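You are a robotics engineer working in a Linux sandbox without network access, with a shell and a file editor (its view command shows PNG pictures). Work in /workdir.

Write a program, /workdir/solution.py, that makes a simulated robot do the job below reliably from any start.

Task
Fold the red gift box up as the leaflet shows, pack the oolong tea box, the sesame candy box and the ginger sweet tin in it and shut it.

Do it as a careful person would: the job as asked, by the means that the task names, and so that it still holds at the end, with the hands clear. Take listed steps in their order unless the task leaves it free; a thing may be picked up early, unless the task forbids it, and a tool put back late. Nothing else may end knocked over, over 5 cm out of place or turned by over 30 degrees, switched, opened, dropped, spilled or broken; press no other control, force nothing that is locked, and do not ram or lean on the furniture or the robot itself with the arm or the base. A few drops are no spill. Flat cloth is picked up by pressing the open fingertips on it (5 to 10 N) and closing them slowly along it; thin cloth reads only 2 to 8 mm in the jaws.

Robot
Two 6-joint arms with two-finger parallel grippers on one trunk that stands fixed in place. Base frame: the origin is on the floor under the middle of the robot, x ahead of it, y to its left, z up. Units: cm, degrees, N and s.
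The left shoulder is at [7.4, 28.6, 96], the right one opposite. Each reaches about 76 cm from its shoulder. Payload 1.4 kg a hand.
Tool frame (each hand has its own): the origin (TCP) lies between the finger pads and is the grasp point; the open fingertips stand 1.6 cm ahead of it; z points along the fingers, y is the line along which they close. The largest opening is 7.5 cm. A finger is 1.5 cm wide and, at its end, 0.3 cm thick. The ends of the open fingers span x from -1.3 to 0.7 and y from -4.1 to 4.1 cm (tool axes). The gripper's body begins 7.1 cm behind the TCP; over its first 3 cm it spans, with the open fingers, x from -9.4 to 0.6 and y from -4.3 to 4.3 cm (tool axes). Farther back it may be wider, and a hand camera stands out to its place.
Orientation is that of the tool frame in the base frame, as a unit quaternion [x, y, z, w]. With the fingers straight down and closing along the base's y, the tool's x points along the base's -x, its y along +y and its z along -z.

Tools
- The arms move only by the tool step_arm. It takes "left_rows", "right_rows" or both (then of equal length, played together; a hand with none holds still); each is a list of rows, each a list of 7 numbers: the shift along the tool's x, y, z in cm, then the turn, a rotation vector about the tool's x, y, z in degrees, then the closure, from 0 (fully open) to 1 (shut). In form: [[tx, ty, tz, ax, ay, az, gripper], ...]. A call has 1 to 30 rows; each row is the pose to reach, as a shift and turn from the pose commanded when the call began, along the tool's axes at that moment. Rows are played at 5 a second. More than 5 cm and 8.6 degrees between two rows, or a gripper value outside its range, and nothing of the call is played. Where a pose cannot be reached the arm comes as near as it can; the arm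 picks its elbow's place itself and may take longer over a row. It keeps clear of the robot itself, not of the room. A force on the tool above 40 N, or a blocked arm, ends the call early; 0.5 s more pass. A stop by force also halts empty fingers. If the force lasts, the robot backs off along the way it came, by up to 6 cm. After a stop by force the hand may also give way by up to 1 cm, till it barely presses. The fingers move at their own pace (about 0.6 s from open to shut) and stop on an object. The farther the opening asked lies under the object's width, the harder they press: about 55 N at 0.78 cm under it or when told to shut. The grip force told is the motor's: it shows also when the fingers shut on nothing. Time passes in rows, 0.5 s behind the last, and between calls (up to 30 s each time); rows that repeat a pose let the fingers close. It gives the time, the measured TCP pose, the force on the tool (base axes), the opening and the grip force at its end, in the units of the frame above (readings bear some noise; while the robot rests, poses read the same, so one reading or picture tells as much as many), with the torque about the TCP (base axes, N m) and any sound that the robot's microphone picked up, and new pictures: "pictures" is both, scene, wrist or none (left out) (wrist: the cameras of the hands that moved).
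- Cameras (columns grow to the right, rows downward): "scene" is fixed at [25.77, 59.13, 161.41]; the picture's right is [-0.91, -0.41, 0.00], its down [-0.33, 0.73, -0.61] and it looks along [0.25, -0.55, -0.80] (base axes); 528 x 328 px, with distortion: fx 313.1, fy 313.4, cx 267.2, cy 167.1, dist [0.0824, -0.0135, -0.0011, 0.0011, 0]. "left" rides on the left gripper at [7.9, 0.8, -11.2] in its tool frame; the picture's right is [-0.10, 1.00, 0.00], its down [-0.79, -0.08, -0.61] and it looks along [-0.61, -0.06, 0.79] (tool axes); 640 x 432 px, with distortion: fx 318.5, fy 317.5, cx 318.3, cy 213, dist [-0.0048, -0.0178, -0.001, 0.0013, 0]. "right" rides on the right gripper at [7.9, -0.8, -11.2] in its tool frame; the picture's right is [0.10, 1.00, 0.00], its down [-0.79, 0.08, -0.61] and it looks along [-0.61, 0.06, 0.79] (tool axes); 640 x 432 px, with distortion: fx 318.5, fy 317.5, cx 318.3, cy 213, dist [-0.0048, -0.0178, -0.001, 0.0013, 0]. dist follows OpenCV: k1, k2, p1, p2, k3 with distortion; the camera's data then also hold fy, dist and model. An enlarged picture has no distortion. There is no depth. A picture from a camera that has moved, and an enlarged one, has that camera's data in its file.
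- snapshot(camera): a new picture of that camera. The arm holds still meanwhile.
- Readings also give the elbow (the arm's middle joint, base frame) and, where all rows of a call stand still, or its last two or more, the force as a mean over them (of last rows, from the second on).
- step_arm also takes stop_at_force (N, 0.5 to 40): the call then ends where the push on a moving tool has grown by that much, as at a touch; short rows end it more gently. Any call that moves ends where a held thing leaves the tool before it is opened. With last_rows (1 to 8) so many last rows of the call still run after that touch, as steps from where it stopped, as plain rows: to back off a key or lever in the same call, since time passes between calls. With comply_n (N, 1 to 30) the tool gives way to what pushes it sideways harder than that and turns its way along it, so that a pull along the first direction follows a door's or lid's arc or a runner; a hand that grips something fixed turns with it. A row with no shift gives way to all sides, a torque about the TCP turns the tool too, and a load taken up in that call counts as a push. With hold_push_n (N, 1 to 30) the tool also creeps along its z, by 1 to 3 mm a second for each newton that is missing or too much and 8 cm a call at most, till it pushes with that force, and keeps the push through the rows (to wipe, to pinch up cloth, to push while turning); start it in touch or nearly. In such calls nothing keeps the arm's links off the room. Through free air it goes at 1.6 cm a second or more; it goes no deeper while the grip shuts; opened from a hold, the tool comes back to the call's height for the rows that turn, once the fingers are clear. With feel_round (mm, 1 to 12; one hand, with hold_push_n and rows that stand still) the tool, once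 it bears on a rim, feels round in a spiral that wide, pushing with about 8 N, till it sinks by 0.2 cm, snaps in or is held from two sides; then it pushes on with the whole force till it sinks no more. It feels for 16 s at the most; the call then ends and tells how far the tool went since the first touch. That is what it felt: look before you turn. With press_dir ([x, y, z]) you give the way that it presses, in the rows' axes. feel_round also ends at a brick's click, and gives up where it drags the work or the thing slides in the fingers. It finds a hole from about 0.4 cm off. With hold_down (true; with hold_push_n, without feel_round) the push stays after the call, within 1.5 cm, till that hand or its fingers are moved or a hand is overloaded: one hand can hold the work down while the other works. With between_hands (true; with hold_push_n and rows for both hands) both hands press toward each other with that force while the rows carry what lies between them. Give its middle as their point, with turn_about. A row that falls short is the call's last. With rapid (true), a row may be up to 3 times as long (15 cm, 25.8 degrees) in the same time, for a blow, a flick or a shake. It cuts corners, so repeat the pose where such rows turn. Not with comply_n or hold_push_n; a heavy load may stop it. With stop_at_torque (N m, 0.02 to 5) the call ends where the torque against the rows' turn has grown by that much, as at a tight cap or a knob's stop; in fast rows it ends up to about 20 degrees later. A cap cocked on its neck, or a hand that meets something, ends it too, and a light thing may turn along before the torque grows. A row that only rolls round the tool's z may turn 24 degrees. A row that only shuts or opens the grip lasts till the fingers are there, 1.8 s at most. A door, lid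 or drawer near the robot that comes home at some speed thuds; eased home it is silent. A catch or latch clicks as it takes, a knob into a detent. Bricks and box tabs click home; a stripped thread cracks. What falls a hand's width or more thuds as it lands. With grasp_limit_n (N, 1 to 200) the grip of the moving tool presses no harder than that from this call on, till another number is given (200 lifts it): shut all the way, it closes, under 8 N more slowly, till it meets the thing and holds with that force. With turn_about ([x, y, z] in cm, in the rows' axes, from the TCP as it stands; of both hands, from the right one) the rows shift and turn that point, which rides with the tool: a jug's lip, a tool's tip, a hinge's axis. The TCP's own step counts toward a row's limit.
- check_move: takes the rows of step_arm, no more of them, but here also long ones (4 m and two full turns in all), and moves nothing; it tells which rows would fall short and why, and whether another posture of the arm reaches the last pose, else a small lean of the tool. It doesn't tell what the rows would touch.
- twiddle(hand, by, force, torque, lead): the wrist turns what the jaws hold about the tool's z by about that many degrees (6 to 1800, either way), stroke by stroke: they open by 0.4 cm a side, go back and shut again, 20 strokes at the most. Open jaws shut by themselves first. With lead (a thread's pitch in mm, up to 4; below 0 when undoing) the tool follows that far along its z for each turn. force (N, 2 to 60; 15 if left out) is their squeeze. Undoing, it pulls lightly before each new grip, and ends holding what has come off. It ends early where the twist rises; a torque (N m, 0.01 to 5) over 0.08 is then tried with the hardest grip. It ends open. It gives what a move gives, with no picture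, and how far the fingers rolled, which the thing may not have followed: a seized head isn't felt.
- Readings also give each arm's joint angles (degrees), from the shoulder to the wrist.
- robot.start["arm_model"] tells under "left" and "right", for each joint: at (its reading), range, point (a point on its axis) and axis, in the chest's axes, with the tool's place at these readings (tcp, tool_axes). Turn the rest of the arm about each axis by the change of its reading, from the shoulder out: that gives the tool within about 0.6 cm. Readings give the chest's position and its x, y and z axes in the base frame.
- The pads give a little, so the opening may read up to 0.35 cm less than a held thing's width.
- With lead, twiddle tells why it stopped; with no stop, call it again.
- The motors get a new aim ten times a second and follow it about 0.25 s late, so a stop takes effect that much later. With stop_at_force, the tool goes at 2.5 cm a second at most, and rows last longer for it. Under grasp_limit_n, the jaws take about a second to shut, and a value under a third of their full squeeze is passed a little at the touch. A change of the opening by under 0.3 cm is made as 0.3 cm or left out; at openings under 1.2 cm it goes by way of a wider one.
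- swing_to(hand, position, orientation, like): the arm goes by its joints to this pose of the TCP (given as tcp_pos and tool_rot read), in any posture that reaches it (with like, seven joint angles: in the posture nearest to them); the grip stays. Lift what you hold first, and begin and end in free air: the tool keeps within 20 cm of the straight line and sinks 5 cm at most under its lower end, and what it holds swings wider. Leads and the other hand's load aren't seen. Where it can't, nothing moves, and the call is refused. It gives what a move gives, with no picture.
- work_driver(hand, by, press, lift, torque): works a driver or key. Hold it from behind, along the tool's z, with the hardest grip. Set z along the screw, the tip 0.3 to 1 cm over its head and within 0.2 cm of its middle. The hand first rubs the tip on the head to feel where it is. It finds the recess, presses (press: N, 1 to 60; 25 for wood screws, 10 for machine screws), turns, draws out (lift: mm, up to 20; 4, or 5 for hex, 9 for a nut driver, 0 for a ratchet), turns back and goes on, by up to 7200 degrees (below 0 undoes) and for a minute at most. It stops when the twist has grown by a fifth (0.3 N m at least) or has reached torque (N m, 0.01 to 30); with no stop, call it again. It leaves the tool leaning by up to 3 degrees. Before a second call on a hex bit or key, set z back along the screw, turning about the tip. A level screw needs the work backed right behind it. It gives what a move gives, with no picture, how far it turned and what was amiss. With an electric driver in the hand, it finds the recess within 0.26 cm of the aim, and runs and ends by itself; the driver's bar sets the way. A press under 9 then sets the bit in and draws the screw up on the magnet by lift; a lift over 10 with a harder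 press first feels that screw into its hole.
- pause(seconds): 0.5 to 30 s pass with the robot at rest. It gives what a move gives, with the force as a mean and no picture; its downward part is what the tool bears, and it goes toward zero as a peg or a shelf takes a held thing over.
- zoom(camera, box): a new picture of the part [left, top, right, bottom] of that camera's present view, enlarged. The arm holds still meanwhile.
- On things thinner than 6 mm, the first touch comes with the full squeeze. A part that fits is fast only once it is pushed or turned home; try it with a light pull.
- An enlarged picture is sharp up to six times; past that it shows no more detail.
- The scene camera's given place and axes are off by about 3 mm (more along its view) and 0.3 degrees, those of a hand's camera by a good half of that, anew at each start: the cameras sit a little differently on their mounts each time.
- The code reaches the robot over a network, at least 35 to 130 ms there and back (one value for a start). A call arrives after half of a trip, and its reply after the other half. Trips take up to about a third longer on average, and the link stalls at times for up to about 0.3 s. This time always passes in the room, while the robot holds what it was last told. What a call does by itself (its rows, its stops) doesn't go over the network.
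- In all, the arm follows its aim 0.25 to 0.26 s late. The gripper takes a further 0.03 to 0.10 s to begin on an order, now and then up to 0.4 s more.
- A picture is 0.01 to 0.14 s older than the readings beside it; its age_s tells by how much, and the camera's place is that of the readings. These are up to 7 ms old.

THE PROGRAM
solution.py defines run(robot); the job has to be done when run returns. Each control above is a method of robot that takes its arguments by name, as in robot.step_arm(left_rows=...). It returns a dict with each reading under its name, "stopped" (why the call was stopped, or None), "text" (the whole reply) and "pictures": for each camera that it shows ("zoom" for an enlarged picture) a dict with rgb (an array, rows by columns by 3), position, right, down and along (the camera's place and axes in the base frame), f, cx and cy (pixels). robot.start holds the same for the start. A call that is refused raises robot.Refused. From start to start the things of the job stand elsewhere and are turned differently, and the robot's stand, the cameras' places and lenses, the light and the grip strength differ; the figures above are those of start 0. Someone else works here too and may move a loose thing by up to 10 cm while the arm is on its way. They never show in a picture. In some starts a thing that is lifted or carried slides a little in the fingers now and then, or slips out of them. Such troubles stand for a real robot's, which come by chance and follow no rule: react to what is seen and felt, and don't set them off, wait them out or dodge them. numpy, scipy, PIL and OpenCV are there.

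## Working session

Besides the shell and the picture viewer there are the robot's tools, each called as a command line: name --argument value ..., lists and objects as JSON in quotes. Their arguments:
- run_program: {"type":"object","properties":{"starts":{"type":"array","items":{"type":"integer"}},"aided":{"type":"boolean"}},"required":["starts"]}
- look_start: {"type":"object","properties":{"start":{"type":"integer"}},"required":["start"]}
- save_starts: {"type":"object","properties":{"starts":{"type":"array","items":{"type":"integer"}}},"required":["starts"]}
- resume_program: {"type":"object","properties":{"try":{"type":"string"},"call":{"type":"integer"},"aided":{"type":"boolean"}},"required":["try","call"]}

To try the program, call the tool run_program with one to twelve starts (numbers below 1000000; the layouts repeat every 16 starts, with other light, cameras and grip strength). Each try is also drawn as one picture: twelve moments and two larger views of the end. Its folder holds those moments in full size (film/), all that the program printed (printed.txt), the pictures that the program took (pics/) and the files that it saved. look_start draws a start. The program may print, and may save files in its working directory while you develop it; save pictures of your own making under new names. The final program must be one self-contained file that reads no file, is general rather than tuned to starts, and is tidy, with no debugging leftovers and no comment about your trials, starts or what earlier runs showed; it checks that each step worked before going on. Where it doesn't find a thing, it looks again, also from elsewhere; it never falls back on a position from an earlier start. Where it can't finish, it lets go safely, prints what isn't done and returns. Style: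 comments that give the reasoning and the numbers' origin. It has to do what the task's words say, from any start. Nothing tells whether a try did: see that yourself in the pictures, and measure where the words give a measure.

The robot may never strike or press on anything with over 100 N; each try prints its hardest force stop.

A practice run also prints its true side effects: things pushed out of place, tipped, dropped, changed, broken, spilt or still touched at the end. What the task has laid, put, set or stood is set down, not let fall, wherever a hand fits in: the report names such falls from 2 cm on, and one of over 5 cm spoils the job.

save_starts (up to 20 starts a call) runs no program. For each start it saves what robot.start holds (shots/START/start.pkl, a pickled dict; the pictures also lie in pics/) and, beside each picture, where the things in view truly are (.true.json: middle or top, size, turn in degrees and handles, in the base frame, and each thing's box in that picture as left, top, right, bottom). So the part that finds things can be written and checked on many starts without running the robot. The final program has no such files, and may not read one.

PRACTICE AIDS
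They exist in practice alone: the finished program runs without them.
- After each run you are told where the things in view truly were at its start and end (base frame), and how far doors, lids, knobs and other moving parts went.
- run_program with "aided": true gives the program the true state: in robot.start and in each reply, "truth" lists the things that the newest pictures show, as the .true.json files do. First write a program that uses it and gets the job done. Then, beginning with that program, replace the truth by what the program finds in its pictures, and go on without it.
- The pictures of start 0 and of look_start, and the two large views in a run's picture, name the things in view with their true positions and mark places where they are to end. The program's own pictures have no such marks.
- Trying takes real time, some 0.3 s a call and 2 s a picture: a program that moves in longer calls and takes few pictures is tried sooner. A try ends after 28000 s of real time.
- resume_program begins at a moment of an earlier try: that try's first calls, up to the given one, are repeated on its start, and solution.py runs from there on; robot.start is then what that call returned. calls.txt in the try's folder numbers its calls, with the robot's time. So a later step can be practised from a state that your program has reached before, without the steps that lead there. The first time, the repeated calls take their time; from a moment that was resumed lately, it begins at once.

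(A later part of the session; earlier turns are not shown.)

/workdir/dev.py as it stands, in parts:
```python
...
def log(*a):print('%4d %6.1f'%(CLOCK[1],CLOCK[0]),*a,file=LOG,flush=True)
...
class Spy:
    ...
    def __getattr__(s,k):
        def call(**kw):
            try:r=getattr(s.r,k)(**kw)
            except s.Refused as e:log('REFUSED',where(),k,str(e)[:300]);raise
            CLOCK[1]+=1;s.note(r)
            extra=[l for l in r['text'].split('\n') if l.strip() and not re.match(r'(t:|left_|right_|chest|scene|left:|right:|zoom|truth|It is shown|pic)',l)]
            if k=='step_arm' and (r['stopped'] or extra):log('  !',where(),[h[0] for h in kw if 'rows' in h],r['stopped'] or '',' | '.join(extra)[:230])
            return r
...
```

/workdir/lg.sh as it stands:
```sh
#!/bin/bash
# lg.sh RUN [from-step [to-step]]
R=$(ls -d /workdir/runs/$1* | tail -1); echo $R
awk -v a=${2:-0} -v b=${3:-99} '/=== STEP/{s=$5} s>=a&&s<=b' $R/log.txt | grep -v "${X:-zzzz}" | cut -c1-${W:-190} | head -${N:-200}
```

```bash
cd /workdir; cat dry.txt | cut -c1-330; ./lg.sh 074_start15; grep -h "END\|STEP" runs/074_start{0,4}/log.txt; ls -l --time-style=full-iso runs/074_*/log.txt
```

```text
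0 calls 481 pics 133 t 1113 cpu 25 drags 1 [45. 13.  0.] [ 44.  22. -88.] [ 44.5  12.5 -90. ] [  41.   12. -122.] [ 42.5  12.  -91. ] [ 42.5  12.  -91. ] [ 41.  11. -92.] [(125, 25, 0), (125, 40, 0), (90, 40, 0)]
    __init__:1067l trunk-0.1; __init__:1068l trunk-0.1; carry:1101l trunk-0.0
1 calls 487 pics 137 t 1128 cpu 27 drags 2 [44. 20.  0.] [ 44.  26. -88.] [ 44.5  12.5 -90. ] [  41.   12. -122.] [ 42.5  12.  -91. ] [ 42.5  12.  -91. ] [ 41.  11. -92.] [(198, 25, 0), (198, 40, 0), (300, 40, 0)]
    drag:1038lr trunk-0.2; drag:1039lr trunk-0.6; lift_front:1193r elbow-0.2; __init__:1067l trunk-0.1; __init__:1068l trunk-0.1; carry:1101l trunk-0.0
2 calls 480 pics 133 t 1110 cpu 26 drags 1 [45. 13.  0.] [ 44.  22. -88.] [ 44.5  12.5 -90. ] [  41.   12. -122.] [ 42.5  12.  -91. ] [ 42.5  12.  -91. ] [ 41.  11. -92.] [(-164, 25, 0), (-164, 40, 0), (90, 40, 0)]
    __init__:1067l trunk-0.1; __init__:1068l trunk-0.1; carry:1101l trunk-0.0
3 calls 480 pics 133 t 1105 cpu 27 drags 1 [45. 21.  0.] [ 43.  26. -88.] [ 44.5  12.5 -90. ] [  41.   12. -122.] [ 42.5  12.  -91. ] [ 42.5  12.  -91. ] [ 41.  11. -92.] [(282, 25, 10), (282, 40, 0), (180, 40, 0)]
    drag:1038lr trunk-0.4; lift_front:1189r elbow-3.5; lift_front:1193r elbow-12.0 limit-3.0; __init__:1067l trunk-0.1; __init__:1068l trunk-0.1; carry:1101l trunk-0.0
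4 calls 478 pics 133 t 1103 cpu 24 drags 1 [45. 13.  0.] [ 44.  22. -88.] [ 44.5  12.5 -90. ] [  41.   12. -122.] [ 42.5  12.  -91. ] [ 42.5  12.  -91. ] [ 41.  11. -92.] [(97, 25, -10), (277, 40, 0), (120, 40, 0)]
    drag:1037lr trunk-0.8; drag:1038lr trunk-0.6; __init__:1067l trunk-0.1; __init__:1068l trunk-0.1; carry:1101l trunk-0.0
5 calls 477 pics 133 t 1096 cpu 23 drags 1 [45. 13.  0.] [ 44.  22. -88.] [ 44.5  12.5 -90. ] [  41.   12. -122.] [ 42.5  12.  -91. ] [ 42.5  12.  -91. ] [ 41.  11. -92.] [(185, 25, 0), (185, 40, 0), (120, 40, 0)]
    __init__:1067l trunk-0.1; __init__:1068l trunk-0.1; carry:1101l trunk-0.0; pick:1915r trunk-0.5; pick:1923r trunk-0.5
6 calls 477 pics 133 t 1103 cpu 25 drags 1 [45. 13.  0.] [ 44.  22. -88.] [ 44.5  12.5 -90. ] [  41.   12. -122.] [ 42.5  12.  -91. ] [ 42.5  12.  -91. ] [ 41.  11. -92.] [(132, 25, -10), (132, 40, 10), (120, 40, 0)]
    __init__:1067l trunk-0.1; __init__:1068l trunk-0.1; carry:1101l trunk-0.0
7 calls 486 pics 141 t 1112 cpu 24 drags 3 [48. 13.  0.] [ 44.  22. -88.] [ 44.5  12.5 -90. ] [  41.   12. -122.] [ 42.5  12.  -91. ] [ 42.5  12.  -91. ] [ 41.  11. -92.] [(133, 25, 0), (133, 40, 0), (120, 40, 0)]
    drag:1038lr trunk-0.6; drag:1039lr trunk-0.2; pick:1915r trunk-0.5; pick:1923r trunk-0.5
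8 calls 481 pics 137 t 1103 cpu 22 drags 2 [45. 17.  0.] [ 44.  22. -88.] [ 44.5  12.5 -90. ] [  41.   12. -122.] [ 42.5  12.  -91. ] [ 42.5  12.  -91. ] [ 41.  11. -92.] [(284, 25, 0), (284, 40, 0), (240, 40, 0)]
    drag:1037lr trunk-0.3; drag:1038lr trunk-0.1; __init__:1067l trunk-0.1; __init__:1068l trunk-0.1; carry:1101l trunk-0.0; press:1106r tray-0.1; pick:1915r trunk-0.6; pick:1923r trunk-0.6
9 calls 483 pics 137 t 1113 cpu 24 drags 2 [47. 15.  3.] [ 44.  22. -88.] [ 44.5  12.5 -90. ] [  41.   12. -122.] [ 42.5  12.  -91. ] [ 42.5  12.  -91. ] [ 41.  11. -92.] [(228, 25, 0), (228, 40, 0), (240, 40, 0)]
    drag:1037lr trunk-0.7; drag:1038lr trunk-0.0; fold_back:1368r tray-0.0; press:1106r tray-0.1
10 calls 478 pics 133 t 1101 cpu 24 drags 1 [45. 13.  0.] [ 44.  22. -88.] [ 44.5  12.5 -90. ] [  41.   12. -122.] [ 42.5  12.  -91. ] [ 42.5  12.  -91. ] [ 41.  11. -92.] [(185, 35, 0), (185, 35, 0), (120, 40, 0)]
    drag:1037lr trunk-0.6; drag:1038lr trunk-0.3; __init__:1067l trunk-0.1; __init__:1068l trunk-0.1; carry:1101l trunk-0.0; pick:1915r trunk-0.6; pick:1916r trunk-0.6; pick:1923r trunk-0.6; set_down:1932r trunk-1.0
11 calls 481 pics 133 t 1126 cpu 25 drags 1 [45. 13.  0.] [ 44.  22. -88.] [ 44.5  12.5 -90. ] [  41.   12. -122.] [ 42.5  12.  -91. ] [ 42.5  12.  -91. ] [ 41.  11. -92.] [(267, 25, 10), (267, 40, 0), (90, 40, 0)]
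    __init__:1067l trunk-0.1; __init__:1068l trunk-0.1; carry:1101l trunk-0.0; pick:1915r elbow-0.2; pick:1923r elbow-0.2
12 calls 480 pics 133 t 1110 cpu 25 drags 1 [45. 13.  0.] [ 44.  22. -88.] [ 44.5  12.5 -90. ] [ 40.  12. -98.] [ 42.5  12.  -91. ] [ 42.5  12.  -91. ] [ 41.  11. -92.] [(194, 25, 0), (194, 40, 0), (150, 30, 0)]
    __init__:1067l trunk-0.1; __init__:1068l trunk-0.1; carry:1101l trunk-0.0
13 calls 480 pics 133 t 1106 cpu 24 drags 1 [45. 18.  0.] [ 44.  23. -88.] [ 44.5  12.5 -90. ] [  41.   12. -122.] [ 42.5  12.  -91. ] [ 42.5  12.  -91. ] [ 41.  11. -92.] [(-95, 25, 0), (-95, 40, 0), (150, 40, 0)]
    __init__:1067l trunk-0.1; __init__:1068l trunk-0.1; carry:1101l trunk-0.0; press:1106r tray-0.1
14 calls 482 pics 137 t 1107 cpu 22 drags 2 [45. 13.  0.] [ 44.  22. -88.] [ 44.5  12.5 -90. ] [  41.   12. -122.] [ 42.5  12.  -91. ] [ 42.5  12.  -91. ] [ 41.  11. -92.] [(-78, 30, -10), (102, 40, 0), (120, 40, 0)]
    drag:1037lr trunk-0.0; __init__:1067l trunk-0.1; __init__:1068l trunk-0.1; carry:1101l trunk-0.0; pick:1916r trunk-0.1
/workdir/runs/074_start15
   0    0.0 === STEP 0 lay_out real 0
   1    3.0   ! survey:955 ['l']  left joints allow a turn about the tool's z of: [100.0, -140.0]
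   2    5.6   ! survey:955 ['r']  right joints allow a turn about the tool's z of: [120.0, -120.0]
   7    5.6 blank True [48.7 10.5  4.2] [48.7 10.7  4. ] tray [ 47. -20.  28.] edge 21.5
   7    5.6 place lay_out:1045 [44. 16.  0.]
   8   11.2   ! drag:1036 ['l', 'r']  left joints allow a turn about the tool's z of: [120.0, -120.0] | right joints allow a turn about the tool's z of: [120.0, -120.0]
   9   12.8   ! drag:1037 ['l', 'r']  left joints allow a turn about the tool's z of: [120.0, -120.0] | right joints allow a turn about the tool's z of: [120.0, -120.0]
  10   14.2   ! drag:1038 ['l', 'r']  left joints allow a turn about the tool's z of: [120.0, -120.0] | right joints allow a turn about the tool's z of: [120.0, -120.0]
  11   15.8   ! drag:1039 ['l', 'r']  left joints allow a turn about the tool's z of: [120.0, -120.0] | right joints allow a turn about the tool's z of: [120.0, -120.0]
  15   15.8   learn find_blank:938 right hits 218 [-0.6 -0.5 -0.9 -1.2 -0.   0.1]
  15   15.8 blank True [45.8 14.1  1.7] [45.8 14.3  2. ] tray [ 47. -20.  28.] edge 21.5
  16   17.5   ! drag:1036 ['l', 'r']  left joints allow a turn about the tool's z of: [120.0, -120.0] | right joints allow a turn about the tool's z of: [120.0, -120.0]
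  17   19.1   ! drag:1037 ['l', 'r']  left joints allow a turn about the tool's z of: [120.0, -120.0] | right joints allow a turn about the tool's z of: [120.0, -120.0]
  18   20.1   ! drag:1038 ['l', 'r']  left joints allow a turn about the tool's z of: [120.0, -120.0] | right joints allow a turn about the tool's z of: [120.0, -120.0]
  19   21.6   ! drag:1039 ['l', 'r']  left joints allow a turn about the tool's z of: [120.0, -120.0] | right joints allow a turn about the tool's z of: [120.0, -120.0]
  23   21.6 blank True [44.7 15.1  0.4] [44.7 15.3 -0. ] tray [ 47. -20.  28.] edge 21.5
  24   24.5   ! lay_out:1056 ['l']  left joints allow a turn about the tool's z of: [100.0, -140.0]
  25   28.9   ! lay_out:1056 ['r']  right joints allow a turn about the tool's z of: [120.0, -120.0]
  25   28.9 === STEP 1 front_wall real 43
  26   31.7   ! lift_front:1171 ['l']  left joints allow a turn about the tool's z of: [120.0, -120.0]
  27   36.3   ! lift_front:1172 ['r']  right joints allow a turn about the tool's z of: [80.0, -160.0]
  30   36.3 see lift_front:1172 [44.7 15.3 -0. ]   hits [0, 138]
  32   38.0   ! lift_front:1174 ['l']  left joints allow a turn about the tool's z of: [120.0, -120.0]
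  33   40.0   ! lift_front:1175 ['l']  left joints allow a turn about the tool's z of: [120.0, -120.0]
  34   42.5   ! lift_front:1186 ['r']  right joints allow a turn about the tool's z of: [70.0, -160.0]
  36   46.9   ! lift_front:1189 ['r']  right joints allow a turn about the tool's z of: [70.0, -170.0]
  38   51.0   ! lift_front:1193 ['r']  right joints allow a turn about the tool's z of: [70.0, -170.0]
  39   52.3   ! lift_front:1193 ['r']  right joints allow a turn about the tool's z of: [70.0, -170.0]
  40   53.1   ! lift_front:1193 ['r']  right joints allow a turn about the tool's z of: [70.0, -170.0]
  41   53.9   ! lift_front:1193 ['r']  right joints allow a turn about the tool's z of: [70.0, -170.0]
  42   54.6   ! lift_front:1193 ['r']  right joints allow a turn about the tool's z of: [70.0, -170.0]
  43   55.4   ! lift_front:1193 ['r']  right joints allow a turn about the tool's z of: [70.0, -170.0]
  44   56.5   ! lift_front:1193 ['r']  right joints allow a turn about the tool's z of: [70.0, -170.0]
  45   58.9   ! lift_front:1201 ['r']  right joints allow a turn about the tool's z of: [70.0, -160.0]
  46   63.3   ! lift_front:1202 ['r']  right joints allow a turn about the tool's z of: [90.0, -150.0]
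  47   65.5   ! lift_front:1203 ['l']  left joints allow a turn about the tool's z of: [120.0, -120.0]
  50   65.5 see lift_front:1204 [44.7 15.6  1. ]  front=12 hits [0, 120]
  51   66.9   ! fold_front:1243 ['l']  left joints allow a turn about the tool's z of: [110.0, -130.0]
  53   69.0   ! fold_front:1245 ['l']  left joints allow a turn about the tool's z of: [110.0, -130.0]
  54   71.7   ! fold_front:1247 ['r']  right joints allow a turn about the tool's z of: [90.0, -150.0]
  55   71.7   learn fold_front:1248 right hits 11 [-0.   0.1 -0.3 -1.3  2.7 -0.1]
  56   72.7   ! fold_front:1249 ['r']  right joints allow a turn about the tool's z of: [90.0, -150.0]
  57   74.1   ! fold_front:1250 ['r']  right joints allow a turn about the tool's z of: [80.0, -150.0]
  58   74.9   ! fold_front:1250 ['r']  right joints allow a turn about the tool's z of: [80.0, -150.0]
  59   75.6   ! fold_front:1250 ['r']  right joints allow a turn about the tool's z of: [80.0, -150.0]
  60   76.6   ! fold_front:1250 ['r']  right joints allow a turn about the tool's z of: [80.0, -150.0]
  61   77.4   ! fold_front:1250 ['r']  right joints allow a turn about the tool's z of: [80.0, -150.0]
  62   78.1   ! fold_front:1250 ['r']  right joints allow a turn about the tool's z of: [80.0, -150.0]
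  63   78.9   ! fold_front:1250 ['r']  right joints allow a turn about the tool's z of: [80.0, -150.0]
  64   79.6   ! fold_front:1250 ['r']  right joints allow a turn about the tool's z of: [80.0, -150.0]
  65   80.4   ! fold_front:1250 ['r']  right joints allow a turn about the tool's z of: [80.0, -160.0]
  66   81.2   ! fold_front:1250 ['r']  right joints allow a turn about the tool's z of: [80.0, -160.0]
  67   81.9   ! fold_front:1250 ['r']  right joints allow a turn about the tool's z of: [80.0, -160.0]
  68   83.9   ! overfold_wall:1229 ['r']  right joints allow a turn about the tool's z of: [80.0, -160.0]
  72   85.4 see overfold_wall:1231 [44.9 16.1  2. ]  front=140 Lfrontear=-11 Rfrontear=-11 hits [0, 131]
  73   86.6   ! overfold_wall:1229 ['r']  right joints allow a turn about the tool's z of: [80.0, -160.0]
  77   88.2 see overfold_wall:1231 [44.9 16.1  2. ]  front=144 Lfrontear=-20 Rfrontear=-20 hits [0, 129]
  78   89.3   ! overfold_wall:1229 ['r']  right joints allow a turn about the tool's z of: [80.0, -160.0]
  82   90.9 see overfold_wall:1231 [44.9 16.1  2. ]  front=147 Lfrontear=-28 Rfrontear=-28 hits [0, 130]
  86  101.7 see overfold_wall:1234 [44.9 16.1  2. ]  front=148 Lfrontear=-31 Rfrontear=-31 hits [0, 129]
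  88  125.6   ! overfold_wall:1237 ['r']  right joints allow a turn about the tool's z of: [80.0, -150.0]
  89  126.8   ! fold_front:1252 ['r']  right joints allow a turn about the tool's z of: [90.0, -150.0]
  90  129.2   ! fold_front:1253 ['l']  left joints allow a turn about the tool's z of: [100.0, -140.0]
  93  129.2 see fold_front:1254 [44.9 16.1  2. ]  front=94 Lfrontear=-36 Rfrontear=-36 hits [0, 177]
  93  129.2 === STEP 2 back_wall real 236
  94  131.0   ! hold_floor:1275 ['r']  right joints allow a turn about the tool's z of: [70.0, -160.0]
  97  131.0 see hold_floor:1275 [44.9 16.1  2. ]   hits [0, 188]
  98  133.2   ! hold_floor:1276 ['r']  right joints allow a turn about the tool's z of: [70.0, -160.0]
  99  136.7   ! hold_floor:1277 ['r']  right joints allow a turn about the tool's z of: [70.0, -160.0]
 100  139.3   ! lift_lid:1300 ['l']  left joints allow a turn about the tool's z of: [100.0, -140.0]
 102  141.8   ! lift_lid:1302 ['l']  left joints allow a turn about the tool's z of: [90.0, -150.0]
 104  144.3   ! lift_lid:1305 ['l']  left joints allow a turn about the tool's z of: [100.0, -140.0]
 106  148.1   ! lift_lid:1307 ['l']  left joints allow a turn about the tool's z of: [90.0, -140.0]
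 107  151.3   ! lift_lid:1308 ['l']  left joints allow a turn about the tool's z of: [90.0, -150.0]
 109  156.8   ! lift_lid:1310 ['l']  left joints allow a turn about the tool's z of: [90.0, -150.0]
 112  156.8 see lift_lid:1311 [45.  16.2  2. ]  front=86 back=-0 lid=8 tuckflap=1 hits [0, 144]
 113  161.5   ! turn_page:1332 ['l']  left joints allow a turn about the tool's z of: [80.0, -160.0]
 115  162.3   ! turn_page:1334 ['l']  left joints allow a turn about the tool's z of: [80.0, -160.0]
 116  163.5   ! turn_page:1334 ['l']  left joints allow a turn about the tool's z of: [90.0, -150.0]
 117  164.5   ! turn_page:1337 ['l']  left joints allow a turn about the tool's z of: [90.0, -150.0]
 118  167.1   ! turn_page:1338 ['l']  left joints allow a turn about the tool's z of: [90.0, -150.0]
 119  168.1   ! turn_page:1344 ['l']  left joints allow a turn about the tool's z of: [90.0, -150.0]
 120  169.1   ! turn_page:1344 ['l']  left joints allow a turn about the tool's z of: [90.0, -150.0]
 121  170.1   ! turn_page:1344 ['l']  left joints allow a turn about the tool's z of: [90.0, -150.0]
 122  171.3   ! turn_page:1344 ['l']  left joints allow a turn about the tool's z of: [100.0, -150.0]
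 123  172.2   ! turn_page:1344 ['l']  left joints allow a turn about the tool's z of: [100.0, -140.0]
 124  173.2   ! turn_page:1344 ['l']  left joints allow a turn about the tool's z of: [110.0, -140.0]
 125  174.3   ! turn_page:1344 ['l']  left joints allow a turn about the tool's z of: [110.0, -130.0]
 126  175.5   ! turn_page:1344 ['l']  left joints allow a turn about the tool's z of: [120.0, -120.0]
 127  176.7   ! turn_page:1344 ['l']  left joints allow a turn about the tool's z of: [130.0, -110.0]
 128  177.8   ! turn_page:1344 ['l']  left joints allow a turn about the tool's z of: [140.0, -100.0]
 129  178.8   ! turn_page:1344 ['l']  left joints allow a turn about the tool's z of: [150.0, -90.0]
 130  179.8   ! turn_page:1344 ['l']  left joints allow a turn about the tool's z of: [150.0, -90.0]
 132  203.3   ! turn_page:1347 ['l']  left joints allow a turn about the tool's z of: [120.0, -120.0]
 133  204.9   ! turn_page:1350 ['l']  left joints allow a turn about the tool's z of: [110.0, -130.0]
 136  204.9 see turn_page:1352 [44.5 17.2  4. ]  front=83 back=49 lid=12 tuckflap=3 hits [0, 75]
 137  208.4   ! leave_floor:1281 ['r']  right joints allow a turn about the tool's z of: [70.0, -160.0]
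 138  212.7   ! fold_back:1364 ['l']  left joints allow a turn about the tool's z of: [80.0, -160.0]
 139  216.4   ! fold_back:1365 ['r']  right joints allow a turn about the tool's z of: [80.0, -160.0]
 142  216.4 see fold_back:1365 [44.5 17.2  4. ]   hits [0, 62]
 144  217.7   ! fold_back:1367 ['r']  right joints allow a turn about the tool's z of: [70.0, -160.0]
 145  218.4   ! fold_back:1367 ['r']  right joints allow a turn about the tool's z of: [70.0, -160.0]
 146  221.0   ! fold_back:1368 ['r']  right joints allow a turn about the tool's z of: [70.0, -160.0]
 147  222.3   ! fold_back:1369 ['l']  left joints allow a turn about the tool's z of: [100.0, -140.0]
 148  223.3   ! fold_back:1371 ['l']  left joints allow a turn about the tool's z of: [100.0, -140.0]
 149  224.1   ! fold_back:1371 ['l']  left joints allow a turn about the tool's z of: [100.0, -140.0]
 150  224.8   ! fold_back:1371 ['l']  left joints allow a turn about the tool's z of: [110.0, -130.0]
 151  225.6   ! fold_back:1371 ['l']  left joints allow a turn about the tool's z of: [110.0, -130.0]
 152  226.3   ! fold_back:1371 ['l']  left joints allow a turn about the tool's z of: [120.0, -120.0]
 153  227.1   ! fold_back:1371 ['l']  left joints allow a turn about the tool's z of: [130.0, -110.0]
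 154  227.9   ! fold_back:1371 ['l']  left joints allow a turn about the tool's z of: [130.0, -110.0]
 155  228.8   ! fold_back:1371 ['l']  left joints allow a turn about the tool's z of: [140.0, -100.0]
 156  229.7   ! fold_back:1371 ['l']  left joints allow a turn about the tool's z of: [140.0, -100.0]
 157  231.4   ! overfold_wall:1229 ['l']  left joints allow a turn about the tool's z of: [140.0, -100.0]
 161  232.9 see overfold_wall:1231 [43.9 17.  13. ]  tilt 1 back=139 Lbackear=-6 Rbackear=-6 Rfrontear=-32 hits [0, 36]
 162  234.2   ! overfold_wall:1229 ['l']  left joints allow a turn about the tool's z of: [160.0, -90.0]
 166  235.8 see overfold_wall:1231 [43.9 17.  13. ]  tilt 1 back=143 Lbackear=-15 Rbackear=-15 hits [0, 40]
 167  236.7   ! overfold_wall:1229 ['l']  left joints allow a turn about the tool's z of: [160.0, -90.0]
 171  238.3 see overfold_wall:1231 [43.9 17.  13. ]  tilt 1 back=146 Lbackear=-22 Rbackear=-22 hits [0, 23]
 171  238.3   learn overfold_wall:1231 left hits 23 [-1.2  0.1  0.8 -4.6 -0.9 -1.3]
 172  239.3   ! overfold_wall:1229 ['l']  left joints allow a turn about the tool's z of: [160.0, -90.0]
 176  240.8 see overfold_wall:1231 [43.9 17.  13. ]  tilt 1 back=148 Lbackear=-27 Rbackear=-27 hits [0, 23]
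 176  240.8   learn overfold_wall:1231 left hits 23 [-1.2  0.   1.  -4.4 -0.9 -1.8]
 177  241.8   ! overfold_wall:1229 ['l']  left joints allow a turn about the tool's z of: [160.0, -90.0]
 181  243.3 see overfold_wall:1231 [43.9 17.  13. ]  tilt 1 back=149 Lbackear=-30 Rbackear=-30 hits [0, 25]
 181  243.3   learn overfold_wall:1231 left hits 25 [-1.1  0.1  0.9 -4.5 -1.5 -1.2]
 185  254.1 see overfold_wall:1234 [43.9 17.  13. ]  tilt 1 back=151 lid=3 Lbackear=-40 Rbackear=-40 hits [0, 21]
 185  254.1   learn overfold_wall:1234 left hits 21 [-1.1  0.1  1.  -4.5 -1.6 -1.7]
 187  277.9   ! overfold_wall:1237 ['l']  left joints allow a turn about the tool's z of: [130.0, -110.0]
 188  279.1   ! fold_back:1374 ['l']  left joints allow a turn about the tool's z of: [110.0, -140.0]
 189  281.0   ! fold_back:1376 ['r']  right joints allow a turn about the tool's z of: [90.0, -140.0]
 192  281.0 see fold_back:1377 [43.9 17.  13. ]  back=93 lid=7 Lbackear=-27 Rbackear=-27 hits [0, 29]
 192  281.0   learn fold_back:1377 left hits 29 [-0.1  0.2  0.5 -1.   0.9  1. ]
 193  286.3   ! back_wall:1399 ['r']  right joints allow a turn about the tool's z of: [120.0, -120.0]
 194  289.9   ! back_wall:1399 ['l']  left joints allow a turn about the tool's z of: [100.0, -140.0]
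 194  289.9 === STEP 3 end_ears right real 498
 194  289.9 place end_ears:1642 [ 44.  22. -88.]
 195  297.0   ! __init__:1065 ['l']  left joints allow a turn about the tool's z of: [160.0, -80.0]
 196  299.4   ! __init__:1065 ['l']  left joints allow a turn about the tool's z of: [170.0, -70.0]
 199  299.4 see __init__:1065 [43.9 17.  13. ]   hits [0, 121]
 199  299.4   learn __init__:1065 left hits 121 [-0.8 -0.2 -0.1  2.9  2.1 -0.5]
 200  301.1   ! __init__:1067 ['l']  left joints allow a turn about the tool's z of: [170.0, -70.0]
 201  303.1   ! __init__:1068 ['l']  left joints allow a turn about the tool's z of: [170.0, -70.0]
 202  311.1   ! carry:1101 ['l']  left joints allow a turn about the tool's z of: [90.0, -150.0]
 203  316.9   ! carry:1101 ['l']  left joints allow a turn about the tool's z of: [10.0, -230.0]
 204  318.4   ! press:1106 ['l']  left joints allow a turn about the tool's z of: [10.0, -230.0]
 206  318.4 see hold:1141 [ 44.4  22.8 -88. ]  back=86 hits [0]
 207  324.0   ! stroke:1426 ['r']  right joints allow a turn about the tool's z of: [70.0, -160.0]
 210  324.0 see stroke:1426 [ 44.4  22.8 -87. ]   hits [0, 54]
 211  325.4   ! stroke:1427 ['r']  right joints allow a turn about the tool's z of: [70.0, -160.0]
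 212  326.3   ! stroke:1428 ['r']  right joints allow a turn about the tool's z of: [70.0, -160.0]
 213  327.1   ! stroke:1428 ['r']  right joints allow a turn about the tool's z of: [70.0, -160.0]
 214  327.9   ! stroke:1428 ['r']  right joints allow a turn about the tool's z of: [70.0, -170.0]
 215  328.6   ! stroke:1428 ['r']  right joints allow a turn about the tool's z of: [60.0, -170.0]
 216  329.4   ! stroke:1428 ['r']  right joints allow a turn about the tool's z of: [60.0, -180.0]
 217  330.1   ! stroke:1428 ['r']  right joints allow a turn about the tool's z of: [50.0, -180.0]
 218  330.9   ! stroke:1428 ['r']  right joints allow a turn about the tool's z of: [40.0, -190.0]
 219  331.8   ! stroke:1428 ['r']  right joints allow a turn about the tool's z of: [40.0, -190.0]
 220  332.5   ! stroke:1428 ['r']  right joints allow a turn about the tool's z of: [40.0, -190.0]
 221  333.5   ! stroke:1428 ['r']  right joints allow a turn about the tool's z of: [40.0, -190.0]
 222  334.4   ! stroke:1428 ['r']  right joints allow a turn about the tool's z of: [40.0, -190.0]
 223  335.2   ! stroke:1428 ['r']  right joints allow a turn about the tool's z of: [40.0, -190.0]
 224  336.0   ! stroke:1428 ['r']  right joints allow a turn about the tool's z of: [40.0, -190.0]
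 225  336.7   ! stroke:1428 ['r']  right joints allow a turn about the tool's z of: [40.0, -190.0]
 226  337.5   ! stroke:1428 ['r']  right joints allow a turn about the tool's z of: [50.0, -190.0]
 227  338.2   ! stroke:1428 ['r']  right joints allow a turn about the tool's z of: [50.0, -180.0]
 228  339.0   ! stroke:1428 ['r']  right joints allow a turn about the tool's z of: [50.0, -180.0]
 231  339.0 see stroke:1429 [ 44.3  22.8 -87. ]  back=79 Rbackear=142 hits [0, 0]
 231  339.0   learn stroke:1429 right hits 0 [0. 0. 0. 0. 0. 0.]
 232  340.0   ! stroke:1434 ['r']  right joints allow a turn about the tool's z of: [50.0, -180.0]
 235  340.0 see stroke:1435 [ 44.3  22.8 -87. ]  back=79 Rbackear=153 hits [0, 0]
 235  340.0   learn stroke:1435 right hits 0 [0. 0. 0. 0. 0. 0.]
 237  368.1   ! stroke:1439 ['r']  right joints allow a turn about the tool's z of: [40.0, -190.0]
 238  369.4   ! stroke:1441 ['r']  right joints allow a turn about the tool's z of: [40.0, -190.0]
 241  369.4 see stroke:1442 [ 44.3  22.8 -87. ]  back=79 Rbackear=92 hits [0, 81]
 242  375.9   ! stroke:1426 ['r']  right joints allow a turn about the tool's z of: [140.0, -100.0]
 245  375.9 see stroke:1426 [ 44.3  22.8 -87. ]   hits [0, 149]
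 246  377.5   ! stroke:1427 ['r']  right joints allow a turn about the tool's z of: [130.0, -100.0]
 247  378.4   ! stroke:1428 ['r']  right joints allow a turn about the tool's z of: [140.0, -100.0]
 248  379.2   ! stroke:1428 ['r']  right joints allow a turn about the tool's z of: [140.0, -100.0]
 249  380.0   ! stroke:1428 ['r']  right joints allow a turn about the tool's z of: [140.0, -100.0]
 250  380.8   ! stroke:1428 ['r']  right joints allow a turn about the tool's z of: [140.0, -100.0]
 251  381.6   ! stroke:1428 ['r']  right joints allow a turn about the tool's z of: [140.0, -100.0]
 252  382.4   ! stroke:1428 ['r']  right joints allow a turn about the tool's z of: [140.0, -90.0]
 253  383.1   ! stroke:1428 ['r']  right joints allow a turn about the tool's z of: [140.0, -90.0]
 254  383.9   ! stroke:1428 ['r']  right joints allow a turn about the tool's z of: [140.0, -90.0]
 255  384.6   ! stroke:1428 ['r']  right joints allow a turn about the tool's z of: [140.0, -90.0]
 256  385.4   ! stroke:1428 ['r']  right joints allow a turn about the tool's z of: [140.0, -90.0]
 257  386.2   ! stroke:1428 ['r']  right joints allow a turn about the tool's z of: [140.0, -90.0]
 258  386.9   ! stroke:1428 ['r']  right joints allow a turn about the tool's z of: [140.0, -90.0]
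 259  387.7   ! stroke:1428 ['r']  right joints allow a turn about the tool's z of: [140.0, -90.0]
 260  388.4   ! stroke:1428 ['r']  right joints allow a turn about the tool's z of: [140.0, -90.0]
 261  389.2   ! stroke:1428 ['r']  right joints allow a turn about the tool's z of: [140.0, -100.0]
 262  390.0   ! stroke:1428 ['r']  right joints allow a turn about the tool's z of: [140.0, -100.0]
 263  390.7   ! stroke:1428 ['r']  right joints allow a turn about the tool's z of: [140.0, -100.0]
 264  391.5   ! stroke:1428 ['r']  right joints allow a turn about the tool's z of: [140.0, -100.0]
 267  391.5 see stroke:1429 [ 44.3  22.8 -87. ]  Rfrontear=146 hits [0, 84]
 268  392.5   ! stroke:1434 ['r']  right joints allow a turn about the tool's z of: [140.0, -100.0]
 271  392.5 see stroke:1435 [ 44.3  22.8 -87. ]  Rfrontear=148 hits [0, 88]
 272  393.4   ! stroke:1434 ['r']  right joints allow a turn about the tool's z of: [140.0, -100.0]
   0    0.0 === STEP 0 lay_out real 0
  25   30.7 === STEP 1 front_wall real 45
 111  159.3 === STEP 2 back_wall real 284
 339  489.2 === END real 842
   0    0.0 === STEP 0 lay_out real 0
  89   93.5 === STEP 1 front_wall real 168
 175  226.8 === STEP 2 back_wall real 395
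 279  394.1 === STEP 3 end_ears right real 680
 360  522.4 === STEP 4 end_wall right real 1005
 494  660.5 === END real 1370
-rw-r--r-- 1 agent agent 25694 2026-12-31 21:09:23.444284232 +0000 runs/074_start0/log.txt
-rw-r--r-- 1 agent agent 29945 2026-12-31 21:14:12.312296416 +0000 runs/074_start15/log.txt
-rw-r--r-- 1 agent agent 37879 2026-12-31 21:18:12.429889727 +0000 runs/074_start4/log.txt
```

```bash
cd /workdir && sed -i "s/zoom|truth|It is shown|pic)',l)\]/zoom|truth|It is shown|pic|left joints allow|right joints allow)',l)]/" dev.py && cat > lg.sh <<'E'
#!/bin/bash
# lg.sh RUN [from-step [to-step]]
R=$(ls -d /workdir/runs/$1* | tail -1); echo $R
awk -v a=${2:-0} -v b=${3:-99} '/=== STEP/{s=$5} s>=a&&s<=b' $R/log.txt | grep -v "'\]  [a-z]* joints allow" | grep -v "${X:-zzzz}" | sed 's/  */ /g' | cut -c1-${W:-170} | head -${N:-120}
E
X=learn ./lg.sh 074_start15 3 | tail -n +12; X=learn ./lg.sh 074_start4 0 0;  X=learn ./lg.sh 074_start4 3 | tail -n +2; X=learn ./lg.sh 074_start0 1
```

```text
 271 392.5 see stroke:1435 [ 44.3 22.8 -87. ] Rfrontear=148 hits [0, 88]
 275 393.4 see stroke:1435 [ 44.3 22.8 -87. ] Rfrontear=150 hits [0, 89]
 281 422.8 see stroke:1442 [ 44.3 22.8 -87. ] Rfrontear=90 hits [0, 123]
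 281 422.8 === STEP 4 end_wall right real 812
 286 427.4 see lift_side:1525 [ 44.3 22.8 -87. ] hits [0, 94]
 309 460.7 see lift_side:1537 [ 44.2 23.2 -87. ] Router=1 Rwalltop=1 Rinner=70 hits [0, 67]
 313 463.5 see stand_back_wall:1549 [ 44.2 23.2 -87. ] hits [0, 97]
 322 471.0 see stand_back_wall:1554 [ 44.4 23.3 -86. ] back=88 lid=6 hits [0, 101]
 326 476.1 see roll_side:1578 [ 44.4 23.3 -86. ] hits [0, 78]
 341 488.5 see roll_side:1585 [ 44.4 23.3 -86. ] Router=0 Rwalltop=0 Rinner=70 hits [0, 123]
 345 490.7 see end_wall:1665 [ 44.4 23.3 -86. ] Router=35~ Rwalltop=22~ Rinner=70 hits [0, 103]
 349 495.6 see roll_side:1578 [ 44.4 23.3 -86. ] Router=0 Rwalltop=0 hits [0, 129]
 361 505.0 see roll_side:1585 [ 44.4 23.3 -86. ] Router=-0 Rwalltop=0 Rinner=70 hits [0, 110]
 365 507.2 see end_wall:1665 [ 44.4 23.3 -86. ] Router=35~ Rwalltop=22~ Rinner=70 hits [0, 99]
 369 510.0 see roll_side:1578 [ 44.4 23.3 -86. ] Router=-0 Rwalltop=0 hits [0, 139]
 381 519.2 see roll_side:1585 [ 44.4 23.3 -86. ] Router=-0 Rwalltop=0 Rinner=70 hits [0, 112]
 385 521.4 see end_wall:1665 [ 44.4 23.3 -86. ] Router=35~ Rwalltop=22~ Rinner=70 hits [0, 100]
 389 524.2 see roll_side:1578 [ 44.4 23.3 -87. ] Router=-0 Rwalltop=0 hits [0, 141]
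 401 533.5 see roll_side:1585 [ 44.4 23.3 -87. ] Router=-0 Rwalltop=0 Rinner=70 hits [0, 108]
 405 535.7 see end_wall:1665 [ 44.4 23.3 -87. ] Router=-0 Rwalltop=22~ Rinner=70 hits [0, 87]
 405 535.7 FAILED Stuck('the tabs of the right wall do not click in')
 410 551.8 === END real 1132
/workdir/runs/074_start4
 0 0.0 === STEP 0 lay_out real 0
 7 5.6 blank True [ 36.2 15.9 -87.3] [ 36.2 15.2 -87. ] tray [ 49. -21. 100.] edge 22.5
 7 5.6 place lay_out:1045 [45. 13. 0.]
 15 20.0 blank True [ 42.7 11. -44.3] [ 42.7 10.4 -44. ] tray [ 49. -21. 100.] edge 22.5
 23 28.9 blank True [ 46.1 9. -35.8] [ 46.1 8.5 -36. ] tray [ 49. -21. 100.] edge 22.5
 31 37.8 blank True [ 47.7 8.2 -30.8] [ 47.7 7.7 -31. ] tray [ 49. -21. 100.] edge 22.5
 39 46.2 blank True [ 48. 7.8 -25.2] [ 48. 7.3 -25. ] tray [ 49. -21. 100.] edge 22.5
 47 54.3 blank True [ 47.9 9. -19.8] [ 47.9 8.5 -20. ] tray [ 49. -21. 100.] edge 22.5
 55 61.8 blank True [ 47. 10.5 -13.7] [ 47. 10. -14.] tray [ 49. -21. 100.] edge 22.5
 63 68.6 blank True [46.3 11.6 -9.3] [46.2 11.1 -9. ] tray [ 49. -21. 100.] edge 22.5
 71 74.8 blank True [45.9 12.1 -6.7] [45.8 11.7 -7. ] tray [ 49. -21. 100.] edge 22.5
 79 80.9 blank True [45.6 12.6 -4.6] [45.5 12.1 -4. ] tray [ 49. -21. 100.] edge 22.5
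 87 86.7 blank True [45.4 13. -3. ] [45.3 12.5 -3. ] tray [ 49. -21. 100.] edge 22.5
 279 394.1 === STEP 3 end_ears right real 680
 279 394.1 place end_ears:1642 [ 44. 22. -88.]
 284 405.8 see __init__:1065 [45. 14.3 2. ] hits [0, 88]
 291 419.9 see hold:1141 [ 43.8 21.4 -88. ] hits [0]
 295 425.6 see stroke:1426 [ 43.8 21.4 -88. ] hits [0, 63]
 316 441.0 see stroke:1429 [ 43.8 21.4 -88. ] back=80 Rbackear=142 hits [0, 7]
 320 442.2 see stroke:1435 [ 43.8 21.4 -88. ] back=79 Rbackear=153 hits [0, 5]
 326 471.4 see stroke:1442 [ 43.8 21.4 -88. ] back=79 Rbackear=92 hits [0, 97]
 330 478.1 see stroke:1426 [ 43.8 21.4 -88. ] hits [0, 152]
 350 492.2 see stroke:1429 [ 43.9 21.5 -87. ] Rfrontear=146 hits [0, 92]
 354 493.1 see stroke:1435 [ 43.9 21.5 -87. ] Rfrontear=150 hits [0, 90]
 360 522.4 see stroke:1442 [ 43.9 21.5 -87. ] Rfrontear=91 hits [0, 128]
 360 522.4 === STEP 4 end_wall right real 1005
 365 527.0 see lift_side:1525 [ 43.8 21.5 -87. ] hits [0, 104]
 388 560.2 see lift_side:1537 [ 43.8 22.3 -86. ] Rfrontear=84 Router=0 Rwalltop=1 Rinner=56 hits [0, 102]
 392 562.9 see stand_back_wall:1549 [ 43.8 22.3 -86. ] hits [0, 92]
 401 570.3 see stand_back_wall:1554 [ 43.9 22.4 -86. ] back=90 lid=5 hits [0, 97]
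 405 575.0 see roll_side:1578 [ 43.9 22.4 -86. ] hits [0, 122]
 421 588.3 see roll_side:1585 [ 43.9 22.4 -86. ] Router=0 Rwalltop=-0 Rinner=56 hits [0, 119]
 425 590.5 see end_wall:1665 [ 43.9 22.4 -86. ] Router=0 Rwalltop=22~ Rinner=65~ hits [0, 89]
 429 596.0 see roll_side:1578 [ 43.9 22.4 -86. ] Rwalltop=-0 Rinner=56 hits [0, 135]
 443 607.4 see roll_side:1585 [ 43.9 22.3 -86. ] Router=0 Rwalltop=-0 Rinner=50 hits [0, 119]
 447 609.5 see end_wall:1665 [ 43.9 22.3 -86. ] Router=0 Rwalltop=22~ Rinner=65~ hits [0, 110]
 451 615.1 see roll_side:1578 [ 43.9 22.3 -86. ] Rwalltop=-0 Rinner=50 hits [0, 133]
 465 626.4 see roll_side:1585 [ 43.9 22.3 -86. ] Router=0 Rwalltop=-0 Rinner=50 hits [0, 116]
 469 628.6 see end_wall:1665 [ 43.9 22.3 -86. ] Router=35~ Rwalltop=22~ Rinner=65~ hits [0, 95]
 473 633.0 see roll_side:1578 [ 43.9 22.3 -86. ] Router=0 Rwalltop=-0 Rinner=50 hits [0, 125]
 485 642.5 see roll_side:1585 [ 43.9 22.3 -86. ] Router=0 Rwalltop=-0 Rinner=50 hits [0, 120]
 489 644.6 see end_wall:1665 [ 43.9 22.3 -86. ] Router=35~ Rwalltop=22~ Rinner=65~ hits [0, 101]
 489 644.6 FAILED Stuck('the tabs of the right wall do not click in')
 494 660.5 === END real 1370
/workdir/runs/074_start0
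 25 30.7 === STEP 1 front_wall real 45
 30 37.9 see lift_front:1172 [45.4 12.1 -2. ] hits [0, 143]
 63 88.3 see lift_front:1204 [45.5 12.6 -3. ] front=27 hits [0, 136]
 84 110.1 see overfold_wall:1231 [45.5 12.6 -3. ] front=139 Lfrontear=-8 Rfrontear=-8 hits [0, 137]
 89 113.1 see overfold_wall:1231 [45.5 12.6 -3. ] front=142 Lfrontear=-15 Rfrontear=-15 hits [0, 133]
 94 116.2 see overfold_wall:1231 [45.5 12.6 -3. ] front=144 Lfrontear=-21 Rfrontear=-21 hits [0, 137]
 99 119.2 see overfold_wall:1231 [45.5 12.6 -3. ] front=147 Lfrontear=-28 Rfrontear=-28 hits [0, 139]
 103 130.2 see overfold_wall:1234 [45.5 12.7 -3. ] front=148 Lfrontear=-33 Rfrontear=-33 hits [0, 142]
 111 159.3 see fold_front:1254 [45.5 12.7 -3. ] front=89 Lfrontear=-17 Rfrontear=-17 hits [0, 184]
 111 159.3 === STEP 2 back_wall real 284
 115 161.4 see hold_floor:1275 [45.5 12.7 -3. ] hits [0, 150]
 130 187.5 see lift_lid:1311 [45.5 12.7 -3. ] front=80 back=-0 lid=7 tuckflap=1 hits [0, 138]
 154 236.6 see turn_page:1352 [45.2 13.3 -2. ] back=45 lid=11 tuckflap=4 hits [0, 102]
 161 254.9 see fold_back:1365 [45.2 13.4 -2. ] hits [0, 80]
 181 272.9 see overfold_wall:1231 [44.4 12.9 9. ] tilt 2 back=86 Lbackear=0 Rbackear=0 hits [0, 23]
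 186 276.2 see overfold_wall:1231 [43.9 13.2 13. ] tilt 1 back=91 Lbackear=0 Rbackear=0 hits [0, 19]
 191 279.3 see overfold_wall:1231 [43.8 13.2 13. ] tilt 2 back=92 Lbackear=0 Rbackear=0 hits [0, 16]
 196 282.1 see overfold_wall:1231 [43.8 13.2 13. ] tilt 2 back=92 Lbackear=0 Rbackear=0 hits [0, 16]
 201 285.0 see overfold_wall:1231 [43.8 13.2 13. ] tilt 2 back=92 Lbackear=0 Rbackear=0 hits [0, 16]
 205 296.0 see overfold_wall:1234 [43.8 13.2 13. ] tilt 2 back=92 Lbackear=0 Rbackear=0 hits [0, 17]
 212 323.2 see fold_back:1377 [43.9 13.2 13. ] back=48 lid=10 Lbackear=0 Rbackear=0 hits [0, 19]
 217 326.1 see fold_back:1365 [43.9 13.2 13. ] hits [0, 63]
 237 344.7 see overfold_wall:1231 [43.7 12.4 21. ] tilt 1 back=88 Lbackear=0 Rbackear=0 hits [0, 31]
 242 347.9 see overfold_wall:1231 [43.2 12.5 24. ] tilt 1 back=92 Lbackear=0 Rbackear=0 hits [0, 32]
 247 351.0 see overfold_wall:1231 [43.2 12.5 24. ] tilt 1 back=92 Lbackear=0 Rbackear=0 hits [0, 35]
 252 353.9 see overfold_wall:1231 [43.2 12.5 24. ] tilt 1 back=93 Lbackear=0 Rbackear=0 hits [0, 28]
 257 356.7 see overfold_wall:1231 [43.2 12.5 24. ] tilt 1 back=92 Lbackear=0 Rbackear=0 hits [0, 30]
 261 367.7 see overfold_wall:1234 [43.2 12.5 24. ] tilt 1 back=92 Lbackear=0 Rbackear=0 hits [0, 34]
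 268 395.1 see fold_back:1377 [43.4 12.4 24. ] back=49 lid=10 Lbackear=0 Rbackear=0 hits [0, 20]
 269 396.6 ! fold_back:1364 ['l'] left hand out of reach, approached as far as the arm can: row 2 (row 2: the arm would meet the robot's body; short by 1.3 cm and 1.0 deg
 273 397.6 see fold_back:1365 [43.4 12.4 24. ] hits [0, 58]
 278 403.2 ! fold_back:1369 ['l'] left hand out of reach, approached as far as the arm can: row 1 (row 1: the arm would meet the robot's body; short by 1.7 cm and 1.0 deg
 279 404.0 ! fold_back:1371 ['l'] left hand out of reach, approached as far as the arm can: row 1 (row 1: the arm would meet the robot's body; short by 1.2 cm and 1.0 deg
 280 404.9 ! fold_back:1371 ['l'] left hand out of reach, approached as far as the arm can: row 1 (row 1: the arm would meet the robot's body; short by 1.4 cm and 1.0 deg
 281 405.7 ! fold_back:1371 ['l'] left hand out of reach, approached as far as the arm can: row 1 (row 1: the arm would meet the robot's body; short by 1.3 cm and 0.0 deg
 282 406.5 ! fold_back:1371 ['l'] left hand out of reach, approached as far as the arm can: row 1 (row 1: the arm would meet the robot's body; short by 1.4 cm and 1.0 deg
 283 407.4 ! fold_back:1371 ['l'] left hand out of reach, approached as far as the arm can: row 1 (row 1: the arm would meet the robot's body; short by 1.4 cm and 2.0 deg
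 284 408.2 ! fold_back:1371 ['l'] left hand out of reach, approached as far as the arm can: row 1 (row 1: the arm would meet the robot's body; short by 1.4 cm and 2.0 deg
 292 415.9 see overfold_wall:1231 [43.1 11.4 34. ] tilt 1 back=86 Lbackear=0 Rbackear=0 hits [0, 25]
 297 419.0 see overfold_wall:1231 [42.6 11.4 37. ] tilt 1 back=90 Lbackear=0 Rbackear=0 hits [0, 24]
 302 421.8 see overfold_wall:1231 [42.6 11.4 37. ] tilt 1 back=91 Lbackear=0 Rbackear=0 hits [0, 30]
 307 424.7 see overfold_wall:1231 [42.6 11.4 37. ] tilt 1 back=91 Lbackear=0 Rbackear=0 hits [0, 31]
 312 427.6 see overfold_wall:1231 [42.6 11.4 37. ] tilt 1 back=91 Lbackear=0 Rbackear=0 hits [0, 31]
 316 438.6 see overfold_wall:1234 [42.6 11.4 37. ] tilt 1 back=91 Lbackear=0 Rbackear=0 hits [0, 31]
 318 462.7 ! overfold_wall:1237 ['l'] left hand out of reach, approached as far as the arm can: row 12 (row 12: the arm would meet the robot's body; short by 1.3 cm and 5
 319 463.6 ! fold_back:1374 ['l'] left hand out of reach, approached as far as the arm can: row 1 (row 1: the arm would meet the robot's body; short by 2.6 cm and 2.0 deg
 323 465.6 see fold_back:1377 [44.1 7.2 33. ] back=51 lid=11 Lbackear=-0 Rbackear=-20~ hits [0, 3]
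 328 470.3 see fold_back:1365 [44.3 7.2 33. ] hits [0, 37]
 330 472.3 ! fold_back:1367 ['r'] stopped in row 2 (right hand): the force on the tool passed its limit at 40 N (the readings are from after the stop); the commanded pose
 335 475.9 see attempt:1160 [44.4 7.3 32. ] hits [0, 26]
 337 487.5 FAILED Stuck('the back wall does not stay up')
 339 489.2 === END real 842
```

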